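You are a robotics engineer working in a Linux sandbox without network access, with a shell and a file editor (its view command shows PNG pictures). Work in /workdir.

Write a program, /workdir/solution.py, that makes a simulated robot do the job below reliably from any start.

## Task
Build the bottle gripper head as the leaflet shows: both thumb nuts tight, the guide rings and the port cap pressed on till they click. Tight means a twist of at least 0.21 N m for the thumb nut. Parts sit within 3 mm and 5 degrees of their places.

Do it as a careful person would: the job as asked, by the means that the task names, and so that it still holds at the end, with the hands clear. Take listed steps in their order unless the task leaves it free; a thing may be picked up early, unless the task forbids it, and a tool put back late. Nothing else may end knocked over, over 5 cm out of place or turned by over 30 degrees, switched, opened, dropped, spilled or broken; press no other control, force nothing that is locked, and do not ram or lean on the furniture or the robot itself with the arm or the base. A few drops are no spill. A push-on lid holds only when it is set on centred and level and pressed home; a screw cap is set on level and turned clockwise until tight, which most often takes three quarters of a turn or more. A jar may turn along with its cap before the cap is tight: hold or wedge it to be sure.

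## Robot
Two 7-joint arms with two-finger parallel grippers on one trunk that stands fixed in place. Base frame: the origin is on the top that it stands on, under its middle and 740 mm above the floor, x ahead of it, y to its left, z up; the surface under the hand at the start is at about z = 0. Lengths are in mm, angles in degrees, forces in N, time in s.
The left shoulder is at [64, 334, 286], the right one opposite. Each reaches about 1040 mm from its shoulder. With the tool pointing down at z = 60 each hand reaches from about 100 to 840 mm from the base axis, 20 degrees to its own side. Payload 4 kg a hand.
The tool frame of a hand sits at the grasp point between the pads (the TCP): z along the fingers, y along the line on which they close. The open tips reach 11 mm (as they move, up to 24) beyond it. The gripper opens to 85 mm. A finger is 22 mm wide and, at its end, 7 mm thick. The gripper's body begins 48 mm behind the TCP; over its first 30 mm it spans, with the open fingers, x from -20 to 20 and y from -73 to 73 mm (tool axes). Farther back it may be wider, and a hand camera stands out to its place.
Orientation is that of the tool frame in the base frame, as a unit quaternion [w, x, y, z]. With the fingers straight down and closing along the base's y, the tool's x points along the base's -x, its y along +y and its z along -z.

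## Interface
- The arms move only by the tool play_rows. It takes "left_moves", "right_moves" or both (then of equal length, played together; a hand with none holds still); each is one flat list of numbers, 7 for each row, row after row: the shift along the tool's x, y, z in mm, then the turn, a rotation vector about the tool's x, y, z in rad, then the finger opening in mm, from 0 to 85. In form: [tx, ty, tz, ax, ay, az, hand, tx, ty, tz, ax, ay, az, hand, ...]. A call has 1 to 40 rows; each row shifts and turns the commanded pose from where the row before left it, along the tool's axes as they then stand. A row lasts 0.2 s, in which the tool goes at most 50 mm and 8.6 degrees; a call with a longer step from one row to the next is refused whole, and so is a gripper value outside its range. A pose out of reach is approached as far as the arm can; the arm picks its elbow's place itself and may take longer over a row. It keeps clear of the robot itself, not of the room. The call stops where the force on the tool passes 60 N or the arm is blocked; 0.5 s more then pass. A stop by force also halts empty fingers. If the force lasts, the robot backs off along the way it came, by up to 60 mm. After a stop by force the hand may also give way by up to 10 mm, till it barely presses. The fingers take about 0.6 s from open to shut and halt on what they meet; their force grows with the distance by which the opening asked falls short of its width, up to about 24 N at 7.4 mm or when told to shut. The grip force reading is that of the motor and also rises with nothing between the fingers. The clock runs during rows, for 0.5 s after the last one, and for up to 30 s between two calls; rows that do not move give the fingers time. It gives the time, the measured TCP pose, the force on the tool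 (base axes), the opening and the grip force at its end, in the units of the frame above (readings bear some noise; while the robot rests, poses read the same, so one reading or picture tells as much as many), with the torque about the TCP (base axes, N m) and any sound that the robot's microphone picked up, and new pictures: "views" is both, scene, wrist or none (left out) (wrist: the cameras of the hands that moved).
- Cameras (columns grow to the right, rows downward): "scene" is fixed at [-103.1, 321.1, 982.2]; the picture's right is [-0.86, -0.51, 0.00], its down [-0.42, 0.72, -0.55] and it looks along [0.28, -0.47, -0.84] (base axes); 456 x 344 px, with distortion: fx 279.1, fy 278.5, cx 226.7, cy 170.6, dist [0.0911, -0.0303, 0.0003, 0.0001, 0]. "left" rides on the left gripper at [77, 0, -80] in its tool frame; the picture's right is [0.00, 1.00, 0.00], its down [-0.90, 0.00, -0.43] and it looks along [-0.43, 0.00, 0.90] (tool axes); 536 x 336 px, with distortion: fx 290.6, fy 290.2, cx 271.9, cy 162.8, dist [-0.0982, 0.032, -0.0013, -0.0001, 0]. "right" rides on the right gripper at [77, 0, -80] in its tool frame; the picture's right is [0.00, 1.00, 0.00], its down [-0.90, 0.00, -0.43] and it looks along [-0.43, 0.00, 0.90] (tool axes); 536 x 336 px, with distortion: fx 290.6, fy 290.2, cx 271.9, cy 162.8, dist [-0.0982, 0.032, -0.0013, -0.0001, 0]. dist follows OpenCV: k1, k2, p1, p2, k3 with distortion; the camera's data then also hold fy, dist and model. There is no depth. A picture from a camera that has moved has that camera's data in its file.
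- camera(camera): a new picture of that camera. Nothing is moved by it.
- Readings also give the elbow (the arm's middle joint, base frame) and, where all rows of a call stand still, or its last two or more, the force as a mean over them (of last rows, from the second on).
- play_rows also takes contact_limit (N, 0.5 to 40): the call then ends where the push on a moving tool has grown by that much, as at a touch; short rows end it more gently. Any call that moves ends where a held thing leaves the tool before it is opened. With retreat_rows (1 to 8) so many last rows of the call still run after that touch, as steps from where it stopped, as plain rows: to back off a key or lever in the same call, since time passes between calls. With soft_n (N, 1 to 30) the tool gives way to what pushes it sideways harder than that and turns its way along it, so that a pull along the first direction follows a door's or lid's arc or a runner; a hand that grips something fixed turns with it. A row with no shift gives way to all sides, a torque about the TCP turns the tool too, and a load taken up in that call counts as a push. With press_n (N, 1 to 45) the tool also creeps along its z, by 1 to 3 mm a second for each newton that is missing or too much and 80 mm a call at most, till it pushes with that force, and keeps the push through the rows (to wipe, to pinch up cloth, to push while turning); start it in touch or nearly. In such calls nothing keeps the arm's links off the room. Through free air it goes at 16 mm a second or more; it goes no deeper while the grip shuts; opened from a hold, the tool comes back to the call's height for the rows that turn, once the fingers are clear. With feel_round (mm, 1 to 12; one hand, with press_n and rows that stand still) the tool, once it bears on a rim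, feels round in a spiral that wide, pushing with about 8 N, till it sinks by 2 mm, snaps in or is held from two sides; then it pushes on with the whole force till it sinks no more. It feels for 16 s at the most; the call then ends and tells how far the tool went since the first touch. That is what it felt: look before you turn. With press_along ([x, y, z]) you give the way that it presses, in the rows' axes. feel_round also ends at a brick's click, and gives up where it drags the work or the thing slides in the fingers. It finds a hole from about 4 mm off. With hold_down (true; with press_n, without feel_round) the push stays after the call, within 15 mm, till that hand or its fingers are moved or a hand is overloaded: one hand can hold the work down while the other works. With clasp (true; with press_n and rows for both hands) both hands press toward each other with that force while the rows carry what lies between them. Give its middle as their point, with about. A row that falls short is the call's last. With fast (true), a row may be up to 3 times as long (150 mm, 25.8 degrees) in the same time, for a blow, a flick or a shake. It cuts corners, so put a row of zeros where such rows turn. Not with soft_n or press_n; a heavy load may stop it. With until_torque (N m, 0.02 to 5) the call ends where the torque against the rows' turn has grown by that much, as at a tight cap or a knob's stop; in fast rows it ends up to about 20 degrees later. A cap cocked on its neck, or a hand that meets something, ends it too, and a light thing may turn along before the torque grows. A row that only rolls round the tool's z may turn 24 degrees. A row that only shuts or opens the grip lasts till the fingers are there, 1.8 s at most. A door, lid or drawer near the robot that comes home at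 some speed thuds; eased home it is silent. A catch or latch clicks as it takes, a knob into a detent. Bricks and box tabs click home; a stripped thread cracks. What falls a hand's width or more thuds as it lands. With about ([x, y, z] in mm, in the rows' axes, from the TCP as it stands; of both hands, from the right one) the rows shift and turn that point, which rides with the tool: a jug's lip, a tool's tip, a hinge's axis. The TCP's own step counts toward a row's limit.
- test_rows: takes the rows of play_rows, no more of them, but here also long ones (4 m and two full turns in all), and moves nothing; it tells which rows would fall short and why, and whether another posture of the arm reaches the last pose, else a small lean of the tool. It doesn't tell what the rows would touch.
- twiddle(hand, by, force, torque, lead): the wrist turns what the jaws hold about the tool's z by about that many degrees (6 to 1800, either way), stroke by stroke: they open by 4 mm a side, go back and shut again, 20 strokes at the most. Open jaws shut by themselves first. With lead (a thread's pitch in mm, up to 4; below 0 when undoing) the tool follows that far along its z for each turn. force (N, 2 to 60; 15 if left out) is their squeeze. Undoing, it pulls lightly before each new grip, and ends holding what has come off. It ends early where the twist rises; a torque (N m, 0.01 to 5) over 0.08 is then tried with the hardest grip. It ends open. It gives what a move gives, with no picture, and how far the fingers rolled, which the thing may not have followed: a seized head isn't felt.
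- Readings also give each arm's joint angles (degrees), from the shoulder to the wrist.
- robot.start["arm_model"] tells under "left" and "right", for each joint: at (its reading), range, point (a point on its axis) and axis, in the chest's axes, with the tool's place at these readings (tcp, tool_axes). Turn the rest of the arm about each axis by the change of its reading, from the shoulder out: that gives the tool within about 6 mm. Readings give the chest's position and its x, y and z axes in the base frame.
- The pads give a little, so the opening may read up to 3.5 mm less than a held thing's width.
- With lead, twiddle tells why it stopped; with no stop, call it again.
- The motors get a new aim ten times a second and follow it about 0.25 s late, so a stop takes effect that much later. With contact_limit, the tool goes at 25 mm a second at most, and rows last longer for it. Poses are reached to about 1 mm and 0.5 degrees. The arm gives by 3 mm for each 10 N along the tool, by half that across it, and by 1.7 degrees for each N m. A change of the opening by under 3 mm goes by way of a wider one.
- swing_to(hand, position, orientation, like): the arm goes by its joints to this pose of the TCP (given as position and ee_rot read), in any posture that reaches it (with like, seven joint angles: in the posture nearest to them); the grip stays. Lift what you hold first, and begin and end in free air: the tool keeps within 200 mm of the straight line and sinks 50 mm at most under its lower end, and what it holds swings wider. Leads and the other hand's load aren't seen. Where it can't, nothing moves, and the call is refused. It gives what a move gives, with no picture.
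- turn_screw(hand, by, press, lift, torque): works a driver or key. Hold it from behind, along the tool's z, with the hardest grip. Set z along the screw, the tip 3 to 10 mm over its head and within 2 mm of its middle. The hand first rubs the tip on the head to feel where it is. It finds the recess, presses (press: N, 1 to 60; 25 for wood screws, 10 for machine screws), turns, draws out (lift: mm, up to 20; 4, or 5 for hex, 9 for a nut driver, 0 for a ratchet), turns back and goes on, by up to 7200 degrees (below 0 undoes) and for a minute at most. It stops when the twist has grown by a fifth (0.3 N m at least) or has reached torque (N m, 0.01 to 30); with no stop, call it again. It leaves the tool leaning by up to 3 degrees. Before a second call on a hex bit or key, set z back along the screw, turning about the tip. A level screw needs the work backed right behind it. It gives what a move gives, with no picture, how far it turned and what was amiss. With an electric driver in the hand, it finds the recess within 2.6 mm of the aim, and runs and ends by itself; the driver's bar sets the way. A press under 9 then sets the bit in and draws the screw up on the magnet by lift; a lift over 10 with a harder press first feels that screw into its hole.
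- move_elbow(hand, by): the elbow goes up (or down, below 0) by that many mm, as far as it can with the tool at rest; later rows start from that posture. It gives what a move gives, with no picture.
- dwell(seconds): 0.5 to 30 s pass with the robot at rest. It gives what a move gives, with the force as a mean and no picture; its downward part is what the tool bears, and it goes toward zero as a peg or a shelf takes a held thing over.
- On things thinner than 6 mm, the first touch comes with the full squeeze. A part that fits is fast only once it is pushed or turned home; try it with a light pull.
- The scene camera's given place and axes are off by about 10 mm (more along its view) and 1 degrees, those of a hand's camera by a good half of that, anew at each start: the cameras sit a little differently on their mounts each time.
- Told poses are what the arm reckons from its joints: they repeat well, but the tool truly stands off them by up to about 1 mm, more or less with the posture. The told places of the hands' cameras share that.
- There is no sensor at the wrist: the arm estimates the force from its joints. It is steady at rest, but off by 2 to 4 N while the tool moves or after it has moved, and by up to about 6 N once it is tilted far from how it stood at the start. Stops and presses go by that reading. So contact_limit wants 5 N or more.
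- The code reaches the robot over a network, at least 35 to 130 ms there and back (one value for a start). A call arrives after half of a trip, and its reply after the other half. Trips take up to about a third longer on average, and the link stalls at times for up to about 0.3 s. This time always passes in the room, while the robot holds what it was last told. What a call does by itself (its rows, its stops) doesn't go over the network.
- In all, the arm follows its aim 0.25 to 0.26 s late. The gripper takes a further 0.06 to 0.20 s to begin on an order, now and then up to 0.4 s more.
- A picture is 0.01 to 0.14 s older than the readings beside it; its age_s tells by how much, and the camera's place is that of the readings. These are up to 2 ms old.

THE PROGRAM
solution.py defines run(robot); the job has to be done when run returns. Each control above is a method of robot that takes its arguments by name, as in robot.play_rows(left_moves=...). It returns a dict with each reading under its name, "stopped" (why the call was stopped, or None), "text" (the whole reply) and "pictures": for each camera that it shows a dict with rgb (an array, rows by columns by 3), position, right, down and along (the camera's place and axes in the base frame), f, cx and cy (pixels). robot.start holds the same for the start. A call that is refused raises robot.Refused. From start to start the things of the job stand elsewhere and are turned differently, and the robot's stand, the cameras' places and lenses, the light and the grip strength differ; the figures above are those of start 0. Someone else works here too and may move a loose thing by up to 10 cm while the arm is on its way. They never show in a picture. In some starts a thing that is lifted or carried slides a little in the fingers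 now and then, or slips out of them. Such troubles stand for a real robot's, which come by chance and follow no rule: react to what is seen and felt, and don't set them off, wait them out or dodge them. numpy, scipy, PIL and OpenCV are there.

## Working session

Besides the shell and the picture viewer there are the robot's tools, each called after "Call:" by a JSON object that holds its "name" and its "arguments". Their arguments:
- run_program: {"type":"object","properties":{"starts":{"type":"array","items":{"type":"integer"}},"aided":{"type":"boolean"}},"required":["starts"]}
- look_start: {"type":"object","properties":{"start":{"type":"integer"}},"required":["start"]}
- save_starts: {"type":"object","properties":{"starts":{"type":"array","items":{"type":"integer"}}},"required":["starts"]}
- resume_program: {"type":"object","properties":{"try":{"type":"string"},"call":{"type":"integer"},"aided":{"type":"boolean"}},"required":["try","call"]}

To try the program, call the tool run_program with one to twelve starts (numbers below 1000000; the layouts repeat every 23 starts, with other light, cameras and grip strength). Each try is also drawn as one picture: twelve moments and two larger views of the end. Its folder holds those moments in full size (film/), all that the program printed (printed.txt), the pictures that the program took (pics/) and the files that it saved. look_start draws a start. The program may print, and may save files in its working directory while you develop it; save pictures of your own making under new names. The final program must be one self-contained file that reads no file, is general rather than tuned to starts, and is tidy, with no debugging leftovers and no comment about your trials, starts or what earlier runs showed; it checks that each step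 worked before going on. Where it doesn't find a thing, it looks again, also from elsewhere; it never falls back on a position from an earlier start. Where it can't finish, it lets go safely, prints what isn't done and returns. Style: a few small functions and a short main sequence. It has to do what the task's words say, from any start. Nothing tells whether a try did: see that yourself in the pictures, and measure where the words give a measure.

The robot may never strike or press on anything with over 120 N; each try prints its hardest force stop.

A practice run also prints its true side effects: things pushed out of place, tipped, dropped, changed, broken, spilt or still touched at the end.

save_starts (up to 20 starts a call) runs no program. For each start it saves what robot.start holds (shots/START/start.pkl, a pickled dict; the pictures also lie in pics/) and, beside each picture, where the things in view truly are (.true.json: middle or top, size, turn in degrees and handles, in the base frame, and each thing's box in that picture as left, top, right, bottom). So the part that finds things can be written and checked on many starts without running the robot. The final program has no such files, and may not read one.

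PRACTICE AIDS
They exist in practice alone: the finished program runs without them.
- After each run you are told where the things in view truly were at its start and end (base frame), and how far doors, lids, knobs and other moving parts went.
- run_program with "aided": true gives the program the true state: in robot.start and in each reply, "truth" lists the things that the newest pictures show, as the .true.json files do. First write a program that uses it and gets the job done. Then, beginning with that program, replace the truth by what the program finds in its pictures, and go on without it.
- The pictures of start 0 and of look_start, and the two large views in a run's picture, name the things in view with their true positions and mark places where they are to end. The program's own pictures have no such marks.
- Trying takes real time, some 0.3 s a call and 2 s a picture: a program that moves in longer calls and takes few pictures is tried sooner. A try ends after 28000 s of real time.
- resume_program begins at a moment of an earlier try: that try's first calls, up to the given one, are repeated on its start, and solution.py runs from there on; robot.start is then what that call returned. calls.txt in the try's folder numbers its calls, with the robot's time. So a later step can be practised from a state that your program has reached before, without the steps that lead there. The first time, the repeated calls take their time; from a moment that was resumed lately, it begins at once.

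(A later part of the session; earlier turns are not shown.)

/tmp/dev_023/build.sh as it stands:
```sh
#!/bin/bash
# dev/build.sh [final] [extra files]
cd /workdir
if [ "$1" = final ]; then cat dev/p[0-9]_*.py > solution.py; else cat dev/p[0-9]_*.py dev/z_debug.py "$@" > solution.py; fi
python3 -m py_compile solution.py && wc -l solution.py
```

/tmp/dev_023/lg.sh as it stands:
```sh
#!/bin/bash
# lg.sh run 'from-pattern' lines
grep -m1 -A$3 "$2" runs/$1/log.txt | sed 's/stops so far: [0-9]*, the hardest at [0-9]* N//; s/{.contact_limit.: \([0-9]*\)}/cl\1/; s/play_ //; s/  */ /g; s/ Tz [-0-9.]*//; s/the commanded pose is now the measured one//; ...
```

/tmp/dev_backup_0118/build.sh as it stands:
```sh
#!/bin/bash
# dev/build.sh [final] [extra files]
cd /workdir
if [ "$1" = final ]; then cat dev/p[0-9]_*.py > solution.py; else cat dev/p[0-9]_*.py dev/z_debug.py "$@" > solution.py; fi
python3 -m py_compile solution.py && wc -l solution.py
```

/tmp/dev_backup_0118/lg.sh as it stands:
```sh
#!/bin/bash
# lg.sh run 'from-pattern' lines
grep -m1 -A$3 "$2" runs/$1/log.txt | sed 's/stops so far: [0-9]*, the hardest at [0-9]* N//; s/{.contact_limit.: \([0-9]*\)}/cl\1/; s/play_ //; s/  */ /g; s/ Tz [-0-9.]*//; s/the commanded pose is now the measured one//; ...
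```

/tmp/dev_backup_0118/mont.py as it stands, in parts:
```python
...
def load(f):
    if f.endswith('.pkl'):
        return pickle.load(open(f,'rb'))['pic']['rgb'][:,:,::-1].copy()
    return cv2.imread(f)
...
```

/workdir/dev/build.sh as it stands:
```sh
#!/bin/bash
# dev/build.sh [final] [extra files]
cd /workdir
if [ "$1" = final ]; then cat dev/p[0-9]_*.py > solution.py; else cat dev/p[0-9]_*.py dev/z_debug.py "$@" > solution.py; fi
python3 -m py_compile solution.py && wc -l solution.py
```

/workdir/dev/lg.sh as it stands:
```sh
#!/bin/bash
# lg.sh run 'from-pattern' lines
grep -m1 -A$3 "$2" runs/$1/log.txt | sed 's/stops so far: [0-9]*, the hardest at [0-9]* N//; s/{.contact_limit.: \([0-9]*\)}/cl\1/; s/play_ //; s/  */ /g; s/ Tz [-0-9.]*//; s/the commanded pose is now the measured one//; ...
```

```bash
cd /workdir; dev/build.sh
```

```text
1453 solution.py
```

Call:
{"name": "run_program", "arguments": {"starts": [98,83,104,105,106,107,108,109,110,111,112,113], "aided": true}}

```text
start 98: the program ran to its end; ended at 1131 s after 512 calls; force stops 0; side effects: none; picture: runs/039_start98/film.png
truly, at the start (base frame, mm): gripper bell middle [270.0, -9.0, 35.0], turned 73.0 degrees; rubber liner middle [160.0, -427.0, 26.0], turned 118.0 degrees; buffer ring middle [374.0, 185.0, 4.0], turned 0.0 degrees; rubber liner middle [274.0, -798.0, 26.0], turned 80.0 degrees; buffer ring middle [178.0, 21.0, 4.0], turned -85.0 degrees; gripper bell middle [221.0, 93.0, 35.0], turned -88.0 degrees; rubber liner middle [430.0, -623.0, 26.0], turned 41.0 degrees; clamp plate middle [418.0, -160.0, 16.0], turned -94.0 degrees; guide ring middle [193.0, -535.0, 10.0], turned -174.0 degrees; guide ring middle [40.0, -652.0, 10.0],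 turned 57.0 degrees; guide ring middle [234.0, -682.0, 10.0], turned 177.0 degrees; thumb nut middle [230.0, -600.0, 14.0], turned 133.0 degrees; thumb nut middle [400.0, -493.0, 14.0], turned -19.0 degrees; port cap middle [320.0, -335.0, 12.0], turned 124.0 degrees; dust mask middle [580.0, 220.0, 32.0], turned -96.0 degrees; leaflet middle [591.0, -376.0, 133.0], turned -88.0 degrees
truly, at the end (base frame, mm): gripper bell middle [265.0, -218.0, 88.0], turned 53.0 degrees; rubber liner middle [265.0, -383.0, 97.0], turned 117.0 degrees; gripper bell middle [265.0, -300.0, 88.0], turned 81.0 degrees; rubber liner middle [265.0, -299.0, 97.0], turned -180.0 degrees; gripper bell middle [265.0, -383.0, 88.0], turned -117.0 degrees; rubber liner middle [266.0, -218.0, 97.0], turned 54.0 degrees; clamp plate middle [265.0, -300.0, 62.0], turned -90.0 degrees; guide ring middle [265.0, -383.0, 125.0], turned -164.0 degrees; guide ring middle [265.0, -218.0, 125.0], turned 168.0 degrees; guide ring middle [265.0, -300.0, 125.0], turned -133.0 degrees; thumb nut middle [265.0, -447.0, 79.0], turned 87.0 degrees; port cap middle [203.0, -300.0, 47.0], turned 148.0 degrees
Trouble: a clamp plate slipped out of the fingers.
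sim 1131 s, real 1562 s, cpu 114 s, calls 512

start 83: the program ran to its end; ended at 1015 s after 497 calls; force stops 0; side effects: none; picture: runs/039_start83/film.png
truly, at the start (base frame, mm): buffer ring middle [95.0, 57.0, 4.0], turned -152.0 degrees; gripper bell middle [259.0, 81.0, 35.0], turned -92.0 degrees; buffer ring middle [320.0, -5.0, 4.0], turned -84.0 degrees; gripper bell middle [139.0, -20.0, 35.0], turned 21.0 degrees; rubber liner middle [216.0, -359.0, 26.0], turned 1.0 degrees; buffer ring middle [180.0, 135.0, 4.0], turned -148.0 degrees; gripper bell middle [59.0, 190.0, 35.0], turned 118.0 degrees; rubber liner middle [233.0, -643.0, 26.0], turned 102.0 degrees; clamp plate middle [426.0, -47.0, 15.0], turned -98.0 degrees; guide ring middle [135.0, -456.0, 10.0], turned -66.0 degrees; guide ring middle [262.0, -455.0, 10.0], turned -49.0 degrees; guide ring middle [151.0, -578.0, 10.0], turned 72.0 degrees; thumb nut middle [451.0, -438.0, 14.0], turned 98.0 degrees; thumb nut middle [435.0, -495.0, 14.0], turned -19.0 degrees; port cap middle [259.0, -525.0, 12.0], turned -172.0 degrees; leaflet middle [600.0, -248.0, 133.0], turned -92.0 degrees
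truly, at the end (base frame, mm): gripper bell middle [265.0, -201.0, 88.0], turned -92.0 degrees; rubber liner middle [265.0, -118.0, 97.0], turned -156.0 degrees; gripper bell middle [265.0, -118.0, 88.0], turned 21.0 degrees; rubber liner middle [265.0, -283.0, 97.0], turned -23.0 degrees; gripper bell middle [265.0, -283.0, 88.0], turned 128.0 degrees; rubber liner middle [265.0, -200.0, 97.0], turned -180.0 degrees; clamp plate middle [265.0, -201.0, 62.0], turned -90.0 degrees; guide ring middle [265.0, -283.0, 125.0], turned -26.0 degrees; guide ring middle [265.0, -118.0, 125.0], turned 22.0 degrees; guide ring middle [265.0, -201.0, 125.0], turned 152.0 degrees; thumb nut middle [265.0, -347.0, 79.0], turned 75.0 degrees; thumb nut middle [265.0, -53.0, 79.0], turned 90.0 degrees; port cap middle [203.0, -200.0, 47.0], turned -12.0 degrees
sim 1015 s, real 1405 s, cpu 71 s, calls 497

start 104: the program ran to its end; ended at 1098 s after 490 calls; force stops 0; side effects: none; picture: runs/039_start104/film.png
truly, at the start (base frame, mm): buffer ring middle [296.0, 214.0, 4.0], turned 27.0 degrees; gripper bell middle [98.0, -142.0, 35.0], turned -31.0 degrees; rubber liner middle [9.0, -450.0, 26.0], turned -84.0 degrees; buffer ring middle [146.0, 35.0, 4.0], turned -13.0 degrees; gripper bell middle [184.0, 301.0, 35.0], turned 88.0 degrees; rubber liner middle [52.0, -234.0, 26.0], turned 156.0 degrees; buffer ring middle [432.0, 271.0, 4.0], turned -123.0 degrees; gripper bell middle [167.0, 410.0, 35.0], turned 65.0 degrees; rubber liner middle [450.0, -431.0, 26.0], turned -8.0 degrees; clamp plate middle [429.0, 1.0, 12.0], turned -94.0 degrees; guide ring middle [177.0, -431.0, 10.0], turned 124.0 degrees; guide ring middle [377.0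, -351.0, 10.0], turned 21.0 degrees; guide ring middle [309.0, -469.0, 10.0], turned -9.0 degrees; thumb nut middle [435.0, -261.0, 14.0], turned -81.0 degrees; thumb nut middle [511.0, -432.0, 14.0], turned -150.0 degrees; port cap middle [172.0, -291.0, 12.0], turned -159.0 degrees
truly, at the end (base frame, mm): gripper bell middle [265.0, -18.0, 88.0], turned -32.0 degrees; rubber liner middle [265.0, -17.0, 97.0], turned 36.0 degrees; gripper bell middle [265.0, -100.0, 88.0], turned 88.0 degrees; rubber liner middle [265.0, -183.0, 97.0], turned 156.0 degrees; gripper bell middle [265.0, -183.0, 88.0], turned 4.0 degrees; rubber liner middle [264.0, -100.0, 97.0], turned 49.0 degrees; clamp plate middle [265.0, -101.0, 62.0], turned -90.0 degrees; guide ring middle [265.0, -183.0, 125.0], turned -156.0 degrees; guide ring middle [265.0, -100.0, 125.0], turned 22.0 degrees; guide ring middle [265.0, -18.0, 125.0], turned 51.0 degrees; thumb nut middle [265.0, 47.0, 79.0], turned -101.0 degrees; thumb nut middle [265.0, -247.0, 79.0], turned -103.0 degrees; port cap middle [203.0, -100.0, 47.0], turned 71.0 degrees
Trouble: the fingers did not get a buffer ring.
sim 1098 s, real 1463 s, cpu 80 s, calls 490

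start 105: the program ran to its end; ended at 1017 s after 464 calls; force stops 0; side effects: none; picture: runs/039_start105/film.png
truly, at the start (base frame, mm): buffer ring middle [-1.0, 159.0, 4.0], turned -135.0 degrees; gripper bell middle [166.0, 392.0, 35.0], turned 14.0 degrees; rubber liner middle [487.0, -130.0, 26.0], turned 74.0 degrees; buffer ring middle [360.0, 468.0, 4.0], turned 122.0 degrees; gripper bell middle [166.0, 497.0, 35.0], turned 0.0 degrees; rubber liner middle [106.0, -194.0, 26.0], turned -117.0 degrees; buffer ring middle [456.0, 399.0, 4.0], turned 165.0 degrees; gripper bell middle [480.0, 501.0, 35.0], turned 97.0 degrees; rubber liner middle [195.0, -313.0, 26.0], turned 164.0 degrees; clamp plate middle [352.0, 245.0, 12.0], turned -103.0 degrees; guide ring middle [399.0, -13.0, 10.0], turned -160.0 degrees; guide ring middle [336.0, -322.0, 10.0], turned 16.0 degrees; thumb nut middle [250.0, 305.0, 14.0], turned 172.0 degrees; port cap middle [376.0, -166.0, 12.0], turned -129.0 degrees; leaflet middle [593.0, 131.0, 133.0], turned -86.0 degrees; dust mask middle [580.0, 620.0, 32.0], turned -96.0 degrees
truly, at the end (base frame, mm): buffer ring middle [265.0, 99.0, 49.0], turned -104.0 degrees; gripper bell middle [264.0, 18.0, 88.0], turned 94.0 degrees; rubber liner middle [265.0, 101.0, 97.0], turned 73.0 degrees; gripper bell middle [265.0, 183.0, 88.0], turned -81.0 degrees; rubber liner middle [265.0, 17.0, 97.0], turned -130.0 degrees; gripper bell middle [265.0, 101.0, 88.0], turned 97.0 degrees; rubber liner middle [265.0, 183.0, 97.0], turned 165.0 degrees; clamp plate middle [264.0, 100.0, 62.0], turned -90.0 degrees; guide ring middle [265.0, 101.0, 125.0], turned -160.0 degrees; guide ring middle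 [264.0, 18.0, 125.0], turned 15.0 degrees; guide ring middle [265.0, 183.0, 125.0], turned 35.0 degrees; thumb nut middle [265.0, 247.0, 79.0], turned 148.0 degrees; port cap middle [203.0, 100.0, 47.0], turned -69.0 degrees
Trouble: a gripper bell is no longer where it was seen.
sim 1017 s, real 1432 s, cpu 94 s, calls 464

start 106: the program ran to its end; ended at 778 s after 335 calls; force stops 0; side effects: none; picture: runs/039_start106/film.png
truly, at the start (base frame, mm): buffer ring middle [95.0, 57.0, 4.0], turned -152.0 degrees; gripper bell middle [259.0, 81.0, 35.0], turned -92.0 degrees; rubber liner middle [147.0, -238.0, 26.0], turned -149.0 degrees; buffer ring middle [320.0, -5.0, 4.0], turned -84.0 degrees; gripper bell middle [139.0, -20.0, 35.0], turned 21.0 degrees; rubber liner middle [216.0, -359.0, 26.0], turned 1.0 degrees; buffer ring middle [180.0, 135.0, 4.0], turned -148.0 degrees; gripper bell middle [59.0, 190.0, 35.0], turned 118.0 degrees; rubber liner middle [233.0, -643.0, 26.0], turned 102.0 degrees; clamp plate middle [426.0, -47.0, 15.0], turned -98.0 degrees; guide ring middle [135.0, -456.0, 10.0], turned -66.0 degrees; guide ring middle [262.0, -455.0, 10.0], turned -49.0 degrees; thumb nut middle [451.0, -438.0, 14.0], turned 98.0 degrees; thumb nut middle [435.0, -495.0, 14.0], turned -19.0 degrees; port cap middle [259.0, -525.0, 12.0], turned -172.0 degrees; leaflet middle [600.0, -248.0, 133.0], turned -92.0 degrees
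truly, at the end (base frame, mm): gripper bell middle [264.0, -200.0, 88.0], turned -127.0 degrees; rubber liner middle [147.0, -238.0, 26.0], turned -149.0 degrees; buffer ring middle [266.0, -200.0, 49.0], turned -64.0 degrees; gripper bell middle [264.0, -120.0, 90.0], turned 36.0 degrees; rubber liner middle [216.0, -359.0, 26.0], turned 1.0 degrees; buffer ring middle [265.0, -118.0, 49.0], turned -132.0 degrees; gripper bell middle [264.0, -283.0, 88.0], turned 128.0 degrees; rubber liner middle [233.0, -643.0, 26.0], turned 102.0 degrees; clamp plate middle [361.0, -135.0, 59.0], turned -28.0 degrees; guide ring middle [135.0, -456.0, 10.0], turned -66.0 degrees; guide ring middle [262.0, -455.0, 10.0], turned -49.0 degrees; guide ring middle [151.0, -578.0, 10.0], turned 72.0 degrees; thumb nut middle [451.0, -438.0, 14.0], turned 98.0 degrees; thumb nut middle [435.0, -495.0, 14.0], turned -19.0 degrees; port cap middle [259.0, -525.0, 12.0], turned -172.0 degrees
Trouble: a gripper bell slipped out of the fingers.
Trouble: the fingers did not get a clamp plate.
Trouble: a clamp plate slipped out of the fingers.
Trouble: a clamp plate cannot be gripped where it is.
Trouble: a clamp plate cannot be gripped where it is.
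Trouble: a clamp plate cannot be gripped where it is.
Trouble: a clamp plate cannot be gripped where it is.
Trouble: a clamp plate cannot be gripped where it is.
Trouble: a clamp plate cannot be gripped where it is.
Trouble: a clamp plate cannot be gripped where it is.
Trouble: a clamp plate cannot be gripped where it is.
Stopped: the step was tried in vain. Not done: clamp plate, thumb nut, thumb nut, rubber liner, rubber liner, rubber liner, guide ring, guide ring, guide ring, port cap
sim 778 s, real 1173 s, cpu 222 s, calls 335

start 107: the program ran to its end; ended at 1189 s after 556 calls; force stops 0; side effects: none; picture: runs/039_start107/film.png
truly, at the start (base frame, mm): buffer ring middle [413.0, 226.0, 4.0], turned 171.0 degrees; gripper bell middle [109.0, -91.0, 35.0], turned -55.0 degrees; rubber liner middle [452.0, -589.0, 26.0], turned 19.0 degrees; buffer ring middle [309.0, 36.0, 4.0], turned 12.0 degrees; gripper bell middle [262.0, 116.0, 35.0], turned -165.0 degrees; rubber liner middle [213.0, -455.0, 26.0], turned 37.0 degrees; buffer ring middle [56.0, 229.0, 4.0], turned -135.0 degrees; gripper bell middle [113.0, 91.0, 35.0], turned -2.0 degrees; rubber liner middle [420.0, -414.0, 26.0], turned -97.0 degrees; clamp plate middle [371.0, -117.0, 16.0], turned -97.0 degrees; guide ring middle [226.0, -534.0, 10.0], turned -174.0 degrees; guide ring middle [292.0, -445.0, 10.0], turned 167.0 degrees; thumb nut middle [399.0, -355.0, 14.0], turned -31.0 degrees; thumb nut middle [171.0, -280.0, 14.0], turned 168.0 degrees; port cap middle [189.0, -386.0, 12.0], turned 41.0 degrees; leaflet middle [579.0, -200.0, 133.0], turned -90.0 degrees
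truly, at the end (base frame, mm): gripper bell middle [265.0, -283.0, 88.0], turned -54.0 degrees; rubber liner middle [264.0, -200.0, 97.0], turned 102.0 degrees; gripper bell middle [265.0, -200.0, 88.0], turned -165.0 degrees; rubber liner middle [265.0, -282.0, 97.0], turned 78.0 degrees; gripper bell middle [265.0, -118.0, 88.0], turned -2.0 degrees; rubber liner middle [265.0, -118.0, 97.0], turned -101.0 degrees; clamp plate middle [265.0, -201.0, 62.0], turned -90.0 degrees; guide ring middle [265.0, -200.0, 125.0], turned -134.0 degrees; guide ring middle [265.0, -283.0, 125.0], turned -28.0 degrees; guide ring middle [265.0, -118.0, 125.0], turned -133.0 degrees; thumb nut middle [265.0, -53.0, 79.0], turned -58.0 degrees; thumb nut middle [265.0, -347.0, 79.0], turned 140.0 degrees; port cap middle [203.0, -200.0, 47.0], turned -169.0 degrees
Trouble: a buffer ring slipped out of the fingers.
Trouble: a buffer ring slipped out of the fingers.
Trouble: a clamp plate slipped out of the fingers.
Trouble: there is no room to grip a port cap.
sim 1189 s, real 1677 s, cpu 134 s, calls 556

start 108: the program ran to its end; ended at 1050 s after 492 calls; force stops 0; side effects: none; picture: runs/039_start108/film.png
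truly, at the start (base frame, mm): buffer ring middle [505.0, -29.0, 4.0], turned -125.0 degrees; gripper bell middle [411.0, 85.0, 35.0], turned -178.0 degrees; rubber liner middle [333.0, -646.0, 26.0], turned 127.0 degrees; buffer ring middle [165.0, -37.0, 4.0], turned -165.0 degrees; gripper bell middle [277.0, 34.0, 35.0], turned -94.0 degrees; buffer ring middle [62.0, 124.0, 4.0], turned 54.0 degrees; gripper bell middle [188.0, 210.0, 35.0], turned -130.0 degrees; rubber liner middle [489.0, -668.0, 26.0], turned -172.0 degrees; clamp plate middle [385.0, -166.0, 17.0], turned -88.0 degrees; guide ring middle [64.0, -434.0, 10.0], turned 83.0 degrees; guide ring middle [321.0, -515.0, 10.0], turned -150.0 degrees; guide ring middle [100.0, -701.0, 10.0], turned 79.0 degrees; thumb nut middle [127.0, -247.0, 14.0], turned -31.0 degrees; port cap middle [405.0, -597.0, 12.0], turned 108.0 degrees; leaflet middle [560.0, -321.0, 133.0], turned -97.0 degrees; dust mask middle [580.0, 220.0, 32.0], turned -96.0 degrees
truly, at the end (base frame, mm): gripper bell middle [265.0, -300.0, 88.0], turned -178.0 degrees; rubber liner middle [264.0, -383.0, 97.0], turned 132.0 degrees; gripper bell middle [264.0, -383.0, 88.0], turned -125.0 degrees; rubber liner middle [265.0, -299.0, 97.0], turned 70.0 degrees; gripper bell middle [265.0, -218.0, 88.0], turned -161.0 degrees; rubber liner middle [265.0, -218.0, 97.0], turned -163.0 degrees; clamp plate middle [265.0, -299.0, 62.0], turned -90.0 degrees; guide ring middle [264.0, -383.0, 125.0], turned 132.0 degrees; guide ring middle [265.0, -300.0, 125.0], turned -140.0 degrees; guide ring middle [265.0, -218.0, 125.0], turned 160.0 degrees; thumb nut middle [265.0, -447.0, 79.0], turned -155.0 degrees; thumb nut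 middle [265.0, -153.0, 79.0], turned 7.0 degrees; port cap middle [203.0, -300.0, 47.0], turned 148.0 degrees
Trouble: a gripper bell slipped out of the fingers.
sim 1050 s, real 1445 s, cpu 108 s, calls 492

start 109: the program ran to its end; ended at 1052 s after 493 calls; force stops 0; side effects: none; picture: runs/039_start109/film.png
truly, at the start (base frame, mm): buffer ring middle [233.0, 518.0, 4.0], turned -46.0 degrees; gripper bell middle [252.0, 319.0, 35.0], turned 60.0 degrees; rubber liner middle [424.0, -224.0, 26.0], turned -39.0 degrees; buffer ring middle [458.0, 489.0, 4.0], turned -106.0 degrees; gripper bell middle [150.0, 425.0, 35.0], turned -150.0 degrees; rubber liner middle [381.0, -158.0, 26.0], turned 84.0 degrees; buffer ring middle [186.0, 245.0, 4.0], turned 7.0 degrees; gripper bell middle [163.0, 154.0, 35.0], turned -53.0 degrees; rubber liner middle [216.0, -66.0, 26.0], turned -45.0 degrees; clamp plate middle [386.0, 120.0, 17.0], turned -93.0 degrees; guide ring middle [235.0, -355.0, 10.0], turned -91.0 degrees; guide ring middle [106.0, -205.0, 10.0], turned -104.0 degrees; guide ring middle [264.0, -478.0, 10.0], turned -16.0 degrees; thumb nut middle [332.0, -250.0, 14.0], turned -132.0 degrees; thumb nut middle [109.0, -72.0, 14.0], turned -153.0 degrees; port cap middle [354.0, -331.0, 12.0], turned 123.0 degrees
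truly, at the end (base frame, mm): gripper bell middle [265.0, 83.0, 88.0], turned 60.0 degrees; rubber liner middle [265.0, 84.0, 97.0], turned -40.0 degrees; gripper bell middle [265.0, -82.0, 88.0], turned 131.0 degrees; rubber liner middle [265.0, 2.0, 97.0], turned 81.0 degrees; gripper bell middle [265.0, 1.0, 88.0], turned -54.0 degrees; rubber liner middle [266.0, -82.0, 97.0], turned -74.0 degrees; clamp plate middle [265.0, 0.0, 62.0], turned -90.0 degrees; guide ring middle [265.0, 1.0, 125.0], turned -92.0 degrees; guide ring middle [265.0, 83.0, 125.0], turned -144.0 degrees; guide ring middle [265.0, -82.0, 125.0], turned 55.0 degrees; thumb nut middle [265.0, 147.0, 79.0], turned -153.0 degrees; thumb nut middle [265.0, -147.0, 79.0], turned -173.0 degrees; port cap middle [203.0, 0.0, 47.0], turned 93.0 degrees
Trouble: the fingers did not get a buffer ring.
Trouble: a rubber liner is no longer where it was seen.
sim 1052 s, real 1405 s, cpu 85 s, calls 493

start 110: the program ran to its end; ended at 1059 s after 495 calls; force stops 0; side effects: none; picture: runs/039_start110/film.png
truly, at the start (base frame, mm): buffer ring middle [154.0, 276.0, 4.0], turned -5.0 degrees; gripper bell middle [260.0, 610.0, 35.0], turned 22.0 degrees; rubber liner middle [359.0, 107.0, 26.0], turned -54.0 degrees; buffer ring middle [331.0, 263.0, 4.0], turned 2.0 degrees; gripper bell middle [406.0, 593.0, 35.0], turned 167.0 degrees; rubber liner middle [401.0, -289.0, 26.0], turned -14.0 degrees; buffer ring middle [327.0, 428.0, 4.0], turned 62.0 degrees; gripper bell middle [113.0, 654.0, 35.0], turned 178.0 degrees; rubber liner middle [235.0, -164.0, 26.0], turned -35.0 degrees; clamp plate middle [390.0, 330.0, 17.0], turned -90.0 degrees;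 guide ring middle [152.0, 147.0, 10.0], turned 86.0 degrees; guide ring middle [378.0, -53.0, 10.0], turned 133.0 degrees; guide ring middle [115.0, -218.0, 10.0], turned -120.0 degrees; thumb nut middle [402.0, 31.0, 14.0], turned 174.0 degrees; thumb nut middle [142.0, 55.0, 14.0], turned 13.0 degrees; port cap middle [381.0, -210.0, 12.0], turned 68.0 degrees
truly, at the end (base frame, mm): gripper bell middle [265.0, 117.0, 88.0], turned 22.0 degrees; rubber liner middle [265.0, 281.0, 97.0], turned -54.0 degrees; gripper bell middle [265.0, 282.0, 88.0], turned 167.0 degrees; rubber liner middle [265.0, 200.0, 97.0], turned 38.0 degrees; gripper bell middle [265.0, 200.0, 88.0], turned 68.0 degrees; rubber liner middle [264.0, 117.0, 97.0], turned -38.0 degrees; clamp plate middle [265.0, 199.0, 62.0], turned 90.0 degrees; guide ring middle [265.0, 282.0, 125.0], turned 86.0 degrees; guide ring middle [265.0, 200.0, 125.0], turned 133.0 degrees; guide ring middle [265.0, 117.0, 125.0], turned -179.0 degrees; thumb nut middle [265.0, 347.0, 79.0], turned -170.0 degrees; thumb nut middle [265.0, 53.0, 79.0], turned 20.0 degrees; port cap middle [203.0, 200.0, 47.0], turned 108.0 degrees
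sim 1059 s, real 1426 s, cpu 62 s, calls 495

start 111: the program ran to its end; ended at 1051 s after 495 calls; force stops 0; side effects: none; picture: runs/039_start111/film.png
truly, at the start (base frame, mm): buffer ring middle [326.0, 360.0, 4.0], turned -42.0 degrees; gripper bell middle [139.0, 412.0, 35.0], turned 42.0 degrees; rubber liner middle [387.0, -65.0, 26.0], turned -17.0 degrees; buffer ring middle [240.0, 588.0, 4.0], turned 1.0 degrees; gripper bell middle [273.0, 470.0, 35.0], turned -121.0 degrees; rubber liner middle [271.0, -82.0, 26.0], turned 86.0 degrees; buffer ring middle [471.0, 473.0, 4.0], turned 91.0 degrees; gripper bell middle [363.0, 652.0, 35.0], turned -22.0 degrees; rubber liner middle [187.0, -165.0, 26.0], turned -10.0 degrees; clamp plate middle [390.0, 330.0, 17.0], turned -90.0 degrees; guide ring middle [103.0, 57.0, 10.0], turned -37.0 degrees; guide ring middle [285.0, -191.0, 10.0], turned -34.0 degrees; guide ring middle [105.0, -218.0, 10.0], turned 134.0 degrees; thumb nut middle [305.0, -3.0, 14.0], turned -45.0 degrees; port cap middle [393.0, 4.0, 12.0], turned -72.0 degrees; leaflet middle [554.0, 139.0, 133.0], turned -91.0 degrees
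truly, at the end (base frame, mm): gripper bell middle [265.0, 118.0, 88.0], turned -18.0 degrees; rubber liner middle [265.0, 200.0, 97.0], turned 14.0 degrees; gripper bell middle [265.0, 283.0, 88.0], turned -152.0 degrees; rubber liner middle [264.0, 283.0, 97.0], turned 83.0 degrees; gripper bell middle [265.0, 200.0, 88.0], turned -32.0 degrees; rubber liner middle [265.0, 118.0, 97.0], turned -9.0 degrees; clamp plate middle [265.0, 200.0, 62.0], turned -90.0 degrees; guide ring middle [265.0, 283.0, 125.0], turned -17.0 degrees; guide ring middle [265.0, 200.0, 125.0], turned -34.0 degrees; guide ring middle [265.0, 118.0, 125.0], turned 73.0 degrees; thumb nut middle [265.0, 347.0, 79.0], turned 45.0 degrees; thumb nut middle [265.0, 53.0, 79.0], turned 96.0 degrees
sim 1051 s, real 1449 s, cpu 65 s, calls 495

start 112: the program ran to its end; ended at 971 s after 463 calls; force stops 0; side effects: none; picture: runs/039_start112/film.png
truly, at the start (base frame, mm): buffer ring middle [175.0, 596.0, 4.0], turned 43.0 degrees; gripper bell middle [68.0, 466.0, 35.0], turned -126.0 degrees; rubber liner middle [167.0, -328.0, 26.0], turned -45.0 degrees; buffer ring middle [279.0, 265.0, 4.0], turned 63.0 degrees; gripper bell middle [170.0, 315.0, 35.0], turned -102.0 degrees; rubber liner middle [347.0, -77.0, 26.0], turned 111.0 degrees; buffer ring middle [414.0, 381.0, 4.0], turned -7.0 degrees; gripper bell middle [306.0, 449.0, 35.0], turned 105.0 degrees; rubber liner middle [250.0, -234.0, 26.0], turned 70.0 degrees; clamp plate middle [359.0, 136.0, 14.0], turned -88.0 degrees; guide ring middle [380.0, -205.0, 10.0], turned -116.0 degrees; guide ring middle [130.0, -97.0, 10.0], turned 57.0 degrees; guide ring middle [374.0, -462.0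, 10.0], turned -127.0 degrees; thumb nut middle [87.0, 41.0, 14.0], turned 148.0 degrees; port cap middle [315.0, -147.0, 12.0], turned -101.0 degrees; leaflet middle [548.0, 129.0, 133.0], turned -88.0 degrees
truly, at the end (base frame, mm): gripper bell middle [215.0, -32.0, 88.0], turned 95.0 degrees; rubber liner middle [215.0, -32.0, 97.0], turned -56.0 degrees; gripper bell middle [215.0, 132.0, 88.0], turned -72.0 degrees; rubber liner middle [214.0, 133.0, 97.0], turned 123.0 degrees; gripper bell middle [215.0, 50.0, 88.0], turned 84.0 degrees; rubber liner middle [215.0, 50.0, 97.0], turned 72.0 degrees; clamp plate middle [216.0, 50.0, 62.0], turned -90.0 degrees; guide ring middle [215.0, 50.0, 125.0], turned -116.0 degrees; guide ring middle [215.0, 132.0, 125.0], turned 46.0 degrees; guide ring middle [215.0, -32.0, 125.0], turned -16.0 degrees; thumb nut middle [215.0, -97.0, 79.0], turned 95.0 degrees; thumb nut middle [215.0, 197.0, 79.0], turned 155.0 degrees; port cap middle [153.0, 50.0, 47.0], turned -121.0 degrees
sim 971 s, real 1376 s, cpu 67 s, calls 463

start 113: the program ran to its end; ended at 1050 s after 503 calls; force stops 0; side effects: none; picture: runs/039_start113/film.png
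truly, at the start (base frame, mm): rubber liner middle [379.0, -204.0, 26.0], turned -145.0 degrees; gripper bell middle [389.0, 666.0, 35.0], turned 106.0 degrees; rubber liner middle [176.0, 148.0, 26.0], turned -172.0 degrees; buffer ring middle [383.0, 526.0, 4.0], turned -131.0 degrees; gripper bell middle [281.0, 568.0, 35.0], turned -112.0 degrees; rubber liner middle [211.0, -3.0, 26.0], turned 70.0 degrees; clamp plate middle [390.0, 330.0, 17.0], turned -90.0 degrees; guide ring middle [336.0, -10.0, 10.0], turned -63.0 degrees; guide ring middle [392.0, -125.0, 10.0], turned -27.0 degrees; guide ring middle [124.0, -154.0, 10.0], turned -29.0 degrees; thumb nut middle [415.0, 54.0, 14.0], turned -130.0 degrees; thumb nut middle [304.0, -89.0, 14.0], turned 138.0 degrees; port cap middle [308.0, -233.0, 12.0], turned 57.0 degrees; leaflet middle [592.0, 162.0, 133.0], turned -94.0 degrees
truly, at the end (base frame, mm): gripper bell middle [265.0, 118.0, 88.0], turned 146.0 degrees; rubber liner middle [265.0, 201.0, 97.0], turned -106.0 degrees; gripper bell middle [265.0, 200.0, 88.0], turned 16.0 degrees; rubber liner middle [265.0, 119.0, 97.0], turned -172.0 degrees; gripper bell middle [265.0, 283.0, 88.0], turned -131.0 degrees; rubber liner middle [266.0, 283.0, 97.0], turned 72.0 degrees; clamp plate middle [266.0, 201.0, 62.0], turned -90.0 degrees; guide ring middle [265.0, 283.0, 125.0], turned -33.0 degrees; guide ring middle [265.0, 200.0, 125.0], turned -28.0 degrees; guide ring middle [265.0, 118.0, 125.0], turned -29.0 degrees; thumb nut middle [265.0, 347.0, 79.0], turned -102.0 degrees; thumb nut middle [265.0, 53.0, 79.0], turned 177.0 degrees; port cap middle [203.0, 200.0, 47.0], turned -143.0 degrees
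Trouble: a gripper bell slipped out of the fingers.
sim 1050 s, real 1484 s, cpu 67 s, calls 503
```

```bash
cd /workdir; dev/lg.sh 039_start106 "MOUNT (clamp" 90 230
```

```text
 290.8 MOUNT (clamp plate, [ 0. 0. 59.5])
 290.8 plan -> (<clamp plate [426.1 -46.7 11.8] [82. 1.9 12.8]>, right, <clamp plate [ 0. 0. 15.6] [180. 0. 180.]>, <clamp plate [320. 200. 0.] [45. 0. 0.]>) cpu 8.1
 290.8 PICK (<clamp plate [426.1 -46.7 11.8] [82. 1.9 12.8]>, right, <clamp plate [ 0. 0. 15.6] [180. 0. 180.]>)
 302.8 #158 r 16 [426.6 -45.7 93.6] [-97.8 1.9 -5. ] w 55.4 F [-0.8 -0.4 -0.2] j 27 40 -15 f0 
 304.4 #159 r 3 [426.7 -45.9 93.7] [-98. 1.9 -5. ] w 68.2 F [-0.1 -0.6 1.4] j 27 40 -15 f0 
 304.4 picture v041 #160 pick
 304.4 fit in confirm <clamp plate [426.1 -46.7 11.8] [82. 1.9 12.8]> moved [ 0. -0. -0.3] [-0. -0.1 -0.1] share 0.92
 304.4 fit in confirm <clamp plate [426.1 -46.7 11.8] [82. 1.9 12.8]> moved [-0.1 -0. -0.5] [-0.1 -0. -0.1] share 0.94
 306.5 #161 r 1 {'contact_limit': 10.0} [426.8 -45.8 58.3] [-97.8 1.8 -4.6] w 67.9 F [-0.6 -0.1 -2.2] j 27 43 -14 f0 
 308.6 #162 r 1 {'contact_limit': 8.0} [428.9 -46.9 25.2] [-98.4 1.6 -4.3] w 69.0 F [0.8 0.3 3.4] j 28 46 -13 f2 
 309.7 #163 r 3 [428.8 -46.9 25.2] [-98.4 1.5 -4.2] w 68.6 F [0.8 0.2 3.1] j 28 46 -13 f1 
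 310.9 #164 r 3 [426.8 -45.7 91.2] [-97.9 2.2 -5.2] w 68.2 F [-1.7 -1.1 -3.9] j 27 40 -15 f0 
 310.9 TROUBLE in pick the fingers did not get a clamp plate
 310.9 SHOWS (clamp plate, [ 0. 0. 59.5])
 310.9 picture v042 #165 shows
 310.9 presence 0.00
 315.1 #166 r 17 [ 304.4 -214.6 296.5] [159.8 4.7 0. ] w 68.2 F [ 2.1 2.2 -1.3] j 22 -1 0 f0 
 316.6 #167 r 3 [ 304.5 -214.4 296.4] [159.9 4.6 0.1] w 85.0 F [ 1.9 2.5 -1.5] j 22 -1 0 f0 
 316.6 picture v043 #168 shows
 316.6 presence 0.45
 319.4 #169 r 8 [ 341.5 -135. 276.5] [-139.7 19.9 -0.5] w 85.0 F [ 0. -0.7 -1.7] j 30 22 -8 f0 
 319.4 picture v044 #170 shows
 319.4 presence 0.49
 319.4 shows -> False cpu 0.9
 319.4 SEARCH (clamp plate, ([426. -46.8 11.7], [426. -46.8 11.7]))
 322.6 #171 r 11 [376.5 40.4 211.8] [-60.2 20.3 -0.1] w 85.0 F [ 1.2 -0.1 -1.9] j 47 38 -24 f0 
 322.6 picture v045 #172 search
 324.7 #173 r 7 [423.4 -65.7 233.8] [-99.8 -10.1 -0.2] w 85.0 F [0.5 0. 0.1] j 12 21 -24 f0 
 324.7 picture v046 #174 search
 324.7 search -> True cpu 3.3
 324.7 plan -> (<clamp plate [452. 18.6 0.4] [82.5 -0.1 0.2]>, right, <clamp plate [ 0. 0. 20.7] [180. 0. 180.]>, None) cpu 1.3
 324.7 PICK (<clamp plate [452. 18.6 0.4] [82.5 -0.1 0.2]>, right, <clamp plate [ 0. 0. 20.7] [180. 0. 180.]>)
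 330.7 #175 r 3 [423.4 -65.7 233.8] [-100.2 -10.1 -0.2] w 67.9 F [-1.2 -0.9 -1.2] j 13 21 -24 f0 
 332.6 #176 r 6 [451.4 18.2 90.5] [-97.2 -0.2 -0. ] w 68.2 F [-0.6 0.2 -0.1] j 31 43 -18 f0 
 332.6 picture v047 #177 pick
 332.6 fit in confirm <clamp plate [452. 18.6 0.4] [82.5 -0.1 0.2]> moved [ 0.1 -0. -0.1] [-0.2 0. -0.1] share 0.97
 332.6 fit in confirm <clamp plate [452. 18.6 0.4] [82.5 -0.1 0.2]> moved [-0. -0.1 -0.3] [-0.4 0.1 -0.1] share 0.96
 334.8 #178 r 1 {'contact_limit': 12.0} [451.6 18.3 56.6] [-97.9 -0.2 -0. ] w 67.9 F [ 0.1 -0.7 -1.9] j 32 46 -17 f0 
 336.8 #179 r 1 {'contact_limit': 10.0} [452.3 19.1 18.4] [-97.3 0.1 0.4] w 67.9 F [ 0.7 -1. -0.1] j 33 50 -15 f0 
 338.2 #180 r 3 [452. 19.7 19.6] [-97.3 0.1 0.4] w 58.1 F [ 2. 1.2 -0.5] j 33 50 -15 f22 
 339.4 #181 r 3 [452.7 18.1 89.8] [-97.9 0.1 0.2] w 58.1 F [ 0.4 -0.3 -4.7] j 31 44 -17 f22 
 339.4 INSERT (right, [ 0. 0. 59.5])
 341.8 #182 r 9 [ 354.4 -199.3 197.9] [-89.6 -0.1 0.6] w 58.1 F [ 0.2 -0.5 -3.5] j 4 11 -24 f22 
 341.8 picture v048 #183 insert
 341.8 fit in check_grip <clamp plate [ 354.6 -200.3 178.5] [90.1 -0.2 -0.1]> moved [ 0.3 -0.4 -0.8] [-0.4 0.2 0.1] share 0.75
 341.8 fit in measure_head <thing [ 265. -200. 0.] [-90.1 0. 0. ]> moved [-0.7 0. 0. ] [ 0. 0. -0.1] share 0.74
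 343.6 #184 r 3 [ 264.4 -197.6 173.3] [-89.6 0.2 0.5] w 46.0 F [ 0.2 -0.7 -0.7] j 7 4 -27 f0 STOP stopped in row 3 (right hand): the held thing left the tool; 
 343.6 TROUBLE in insert a clamp plate slipped out of the fingers
 343.6 SHOWS (clamp plate, [ 0. 0. 59.5])
 343.6 picture v049 #185 shows
 343.6 presence 1.21
 343.6 shows -> True cpu 0.3
 343.6 RUB_DOWN (clamp plate, [265.4 -52.3 65.5])
 345.7 #186 r 3 [ 264.5 -197.6 173.2] [-89.6 0.2 0.5] w 16.0 F [ 0. -0.8 -0.7] j 7 4 -27 f0 
 348.2 #187 r 6 [265.9 -53.5 179. ] [-90.2 -0.2 0.2] w 16.0 F [ 1.5 0.3 -1.9] j 28 17 -32 f0 
 350.6 #188 r 25 cl6 [266.3 -52.9 153.2] [-90.2 -0.1 0.2] w 16.0 F [ 0.9 -1. 1.9] j 29 20 -31 f0 STOP 
 359.2 #189 r 40 {'press_n': 8} [265.2 -53.5 83.3] [-89.7 0.2 -0.3] w 16.4 F [-0.4 -0.9 7.3] j 34 29 -25 f0 
 360.6 #190 r 4 [264.7 -52. 175.6] [-90. -0.2 0.2] w 16.0 F [ 0.9 -0.6 -2.3] j 28 18 -32 f0 
 360.6 rub_down -> -7.23 cpu 0.2
 360.6 RUB_DOWN (clamp plate, [ 264.7 -346.3 65.5])
 364.9 #191 r 18 [ 267.7 -347.7 181.6] [149.7 6.6 0.2] w 16.0 F [ 0.4 -0.2 -2.1] j -6 2 2 f0 
 370.5 #192 r 25 cl6 [ 267.2 -347.7 83.5] [149.9 7.1 -0.1] w 16.0 F [ 0.3 1.5 -2.5] j -8 18 2 f0 
 371.9 #193 r 4 [ 267. -347.9 180.2] [149.9 6.9 -0. ] w 16.0 F [ 0.2 -0.1 -0.3] j -6 2 3 f0 
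 371.9 rub_down -> -8.18 cpu 0.2
 371.9 SEARCH (clamp plate, ([ 354.6 -200.4 178.5], [ 354.6 -200.4 178.5]))
 374.6 #194 r 11 [ 430.9 -134.3 211.3] [-139.7 20.2 -0.4] w 16.0 F [ 0.9 0.1 -1. ] j 21 36 -15 f0 
 376.4 #195 r 3 [ 431. -135. 211.1] [-139.7 20.2 -0.4] w 85.0 F [ 0.1 0.1 -0.9] j 21 36 -15 f0 
 376.4 picture v050 #196 search
 379.7 #197 r 13 [ 376.3 -237.8 230.8] [120.2 5.1 0. ] w 85.0 F [-0.7 0.8 -0.2] j 16 9 5 f0 
 379.7 picture v051 #198 search
 386.2 #199 r 11 [ 449.6 -165.7 211.3] [-159.9 19.9 -0. ] w 85.0 F [ 0.7 -0.1 0. ] j 16 36 -11 f0 
 386.2 picture v052 #200 search
 388.9 #201 r 9 [ 339. -187.7 234.4] [139.8 -10.2 -0.1] w 85.0 F [ 2.9 1.6 -0.7] j 35 4 -2 f0 
 388.9 picture v053 #202 search
 388.9 search -> False cpu 7.4
 388.9 FIND (clamp plate)
 388.9 SEARCH (clamp plate, ([ 354.6 -200.4 178.5], [426. -46.8 11.7]))
 395.0 #203 r 9 [ 449.7 -165.9 211.4] [-160. 20.1 -0.2] w 85.0 F [ 0.7 -0.5 -0.9] j 16 36 -10 f0 
 395.0 picture v054 #204 search
 399.8 #205 r 8 [432.5 -5.1 230.2] [-99.8 5.3 0. ] w 85.0 F [ 1.2 1.9 -1. ] j 29 34 -25 f0 
 399.8 picture v055 #206 search
 399.8 search -> False cpu 4.8
 399.8 SEARCH (clamp plate, ([ 150 -250 0], [ 400 -250 0], [150 0 0], [400 0 0], [ 150 -500 0], [ 400 -500 0], [-100 -250 0], [ 650 -250 0]))
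 405.0 #207 r 11 [ 250.5 -249.4 211.6] [179.9 20. -0.3] w 85.0 F [ 2.2 1.4 -2. ] j 8 9 -7 f0 
 405.0 picture v056 #208 search
 409.2 #209 r 5 [ 442.1 -249.9 231. ] [-179.9 5.2 0.2] w 85.0 F [ 0.2 1.7 -0.9] j 8 19 -4 f0 
 409.2 picture v057 #210 search
 414.4 #211 r 11 [168. 99.5 210.9] [-100. 19.7 0.4] w 85.0 F [ 1.9 -0.5 -1.7] j 62 40 -27 f0 
 414.4 picture v058 #212 search
 421.3 #213 r 16 [431.9 -27.7 230. ] [139.6 5. 0.4] w 85.0 F [ 0.6 0. -1.2] j 37 28 1 f0 
 421.3 picture v059 #214 search
```

View /workdir/runs/039_start106/film.png

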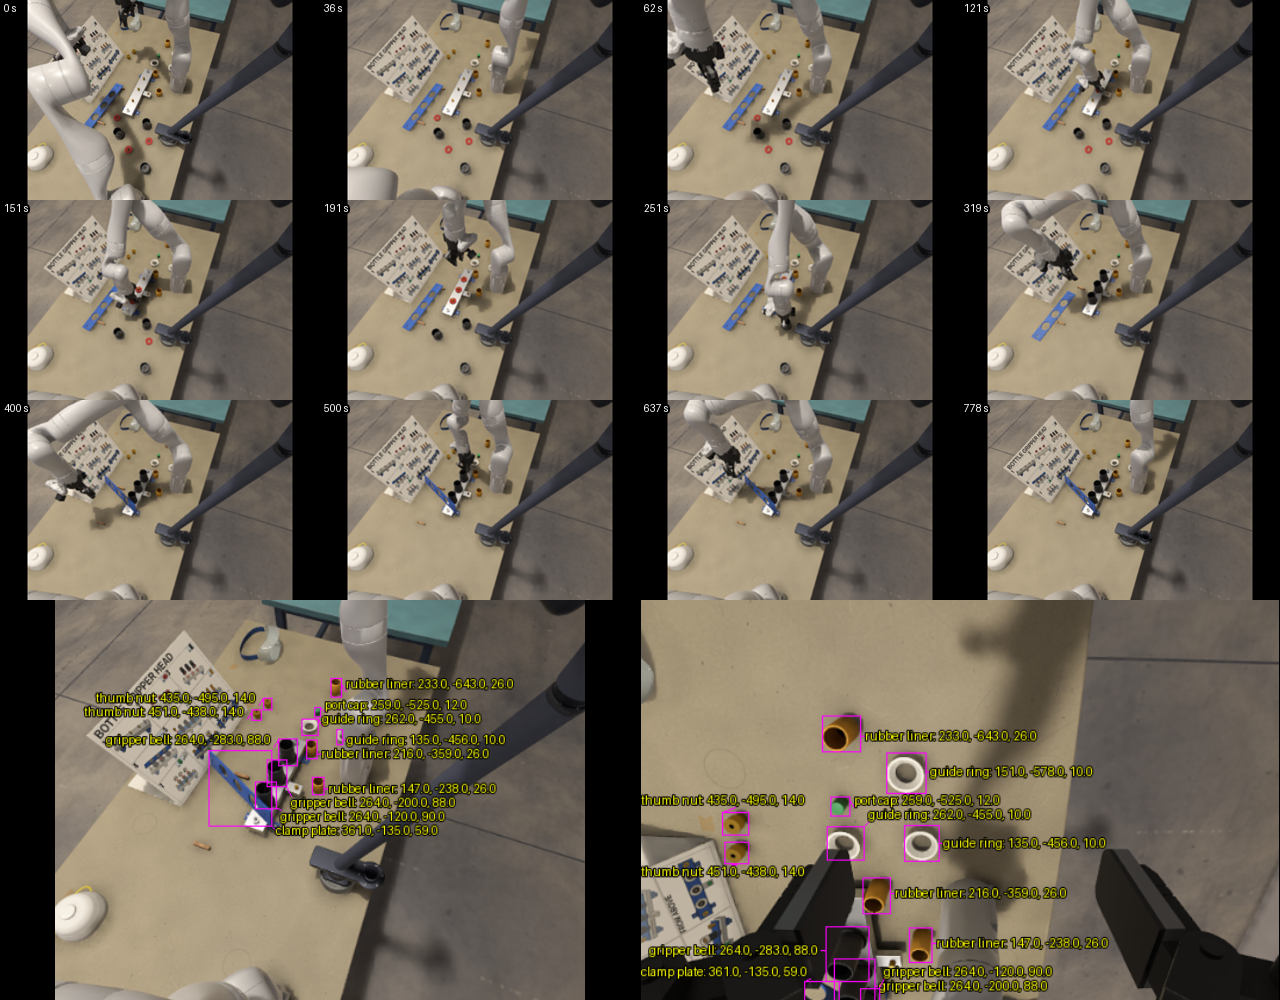

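```bash
cd /workdir; cat /tmp/t16.py; python3 /tmp/t16.py 039_start106:48 039_start106:49 039_start106:50 039_start106:52; python3 - <<'E'
import pickle
for n in (49,50):
    d=pickle.load(open(f'/workdir/runs/039_start106/v0{n}.pkl','rb'))
    print([t for t in d['truth'] if 'plate' in str(t)])
E
```

```text
exec(open('dev/vlib.py').read())
ims=[]
for a in sys.argv[1:]:
    r,n=a.split(':'); v=vload(f'runs/{r}/v{int(n):03d}.pkl'); im=v.rgb.copy(); cv2.putText(im,a,(2,12),0,.45,(255,0,0)); ims.append(im)
sheet(ims,3)
[{'name': 'clamp plate', 'centre': [271.0, -200.0, 117.0], 'size': [330.0, 58.0, 6.0], 'yaw': -90.0, 'tilt': 42, 'foot_top_z': [95.0, 139.0]}]
[{'name': 'clamp plate', 'centre': [361.0, -135.0, 59.0], 'size': [330.0, 58.0, 6.0], 'yaw': -28.0, 'tilt': 74, 'foot_top_z': [0.0, 119.0]}]
```

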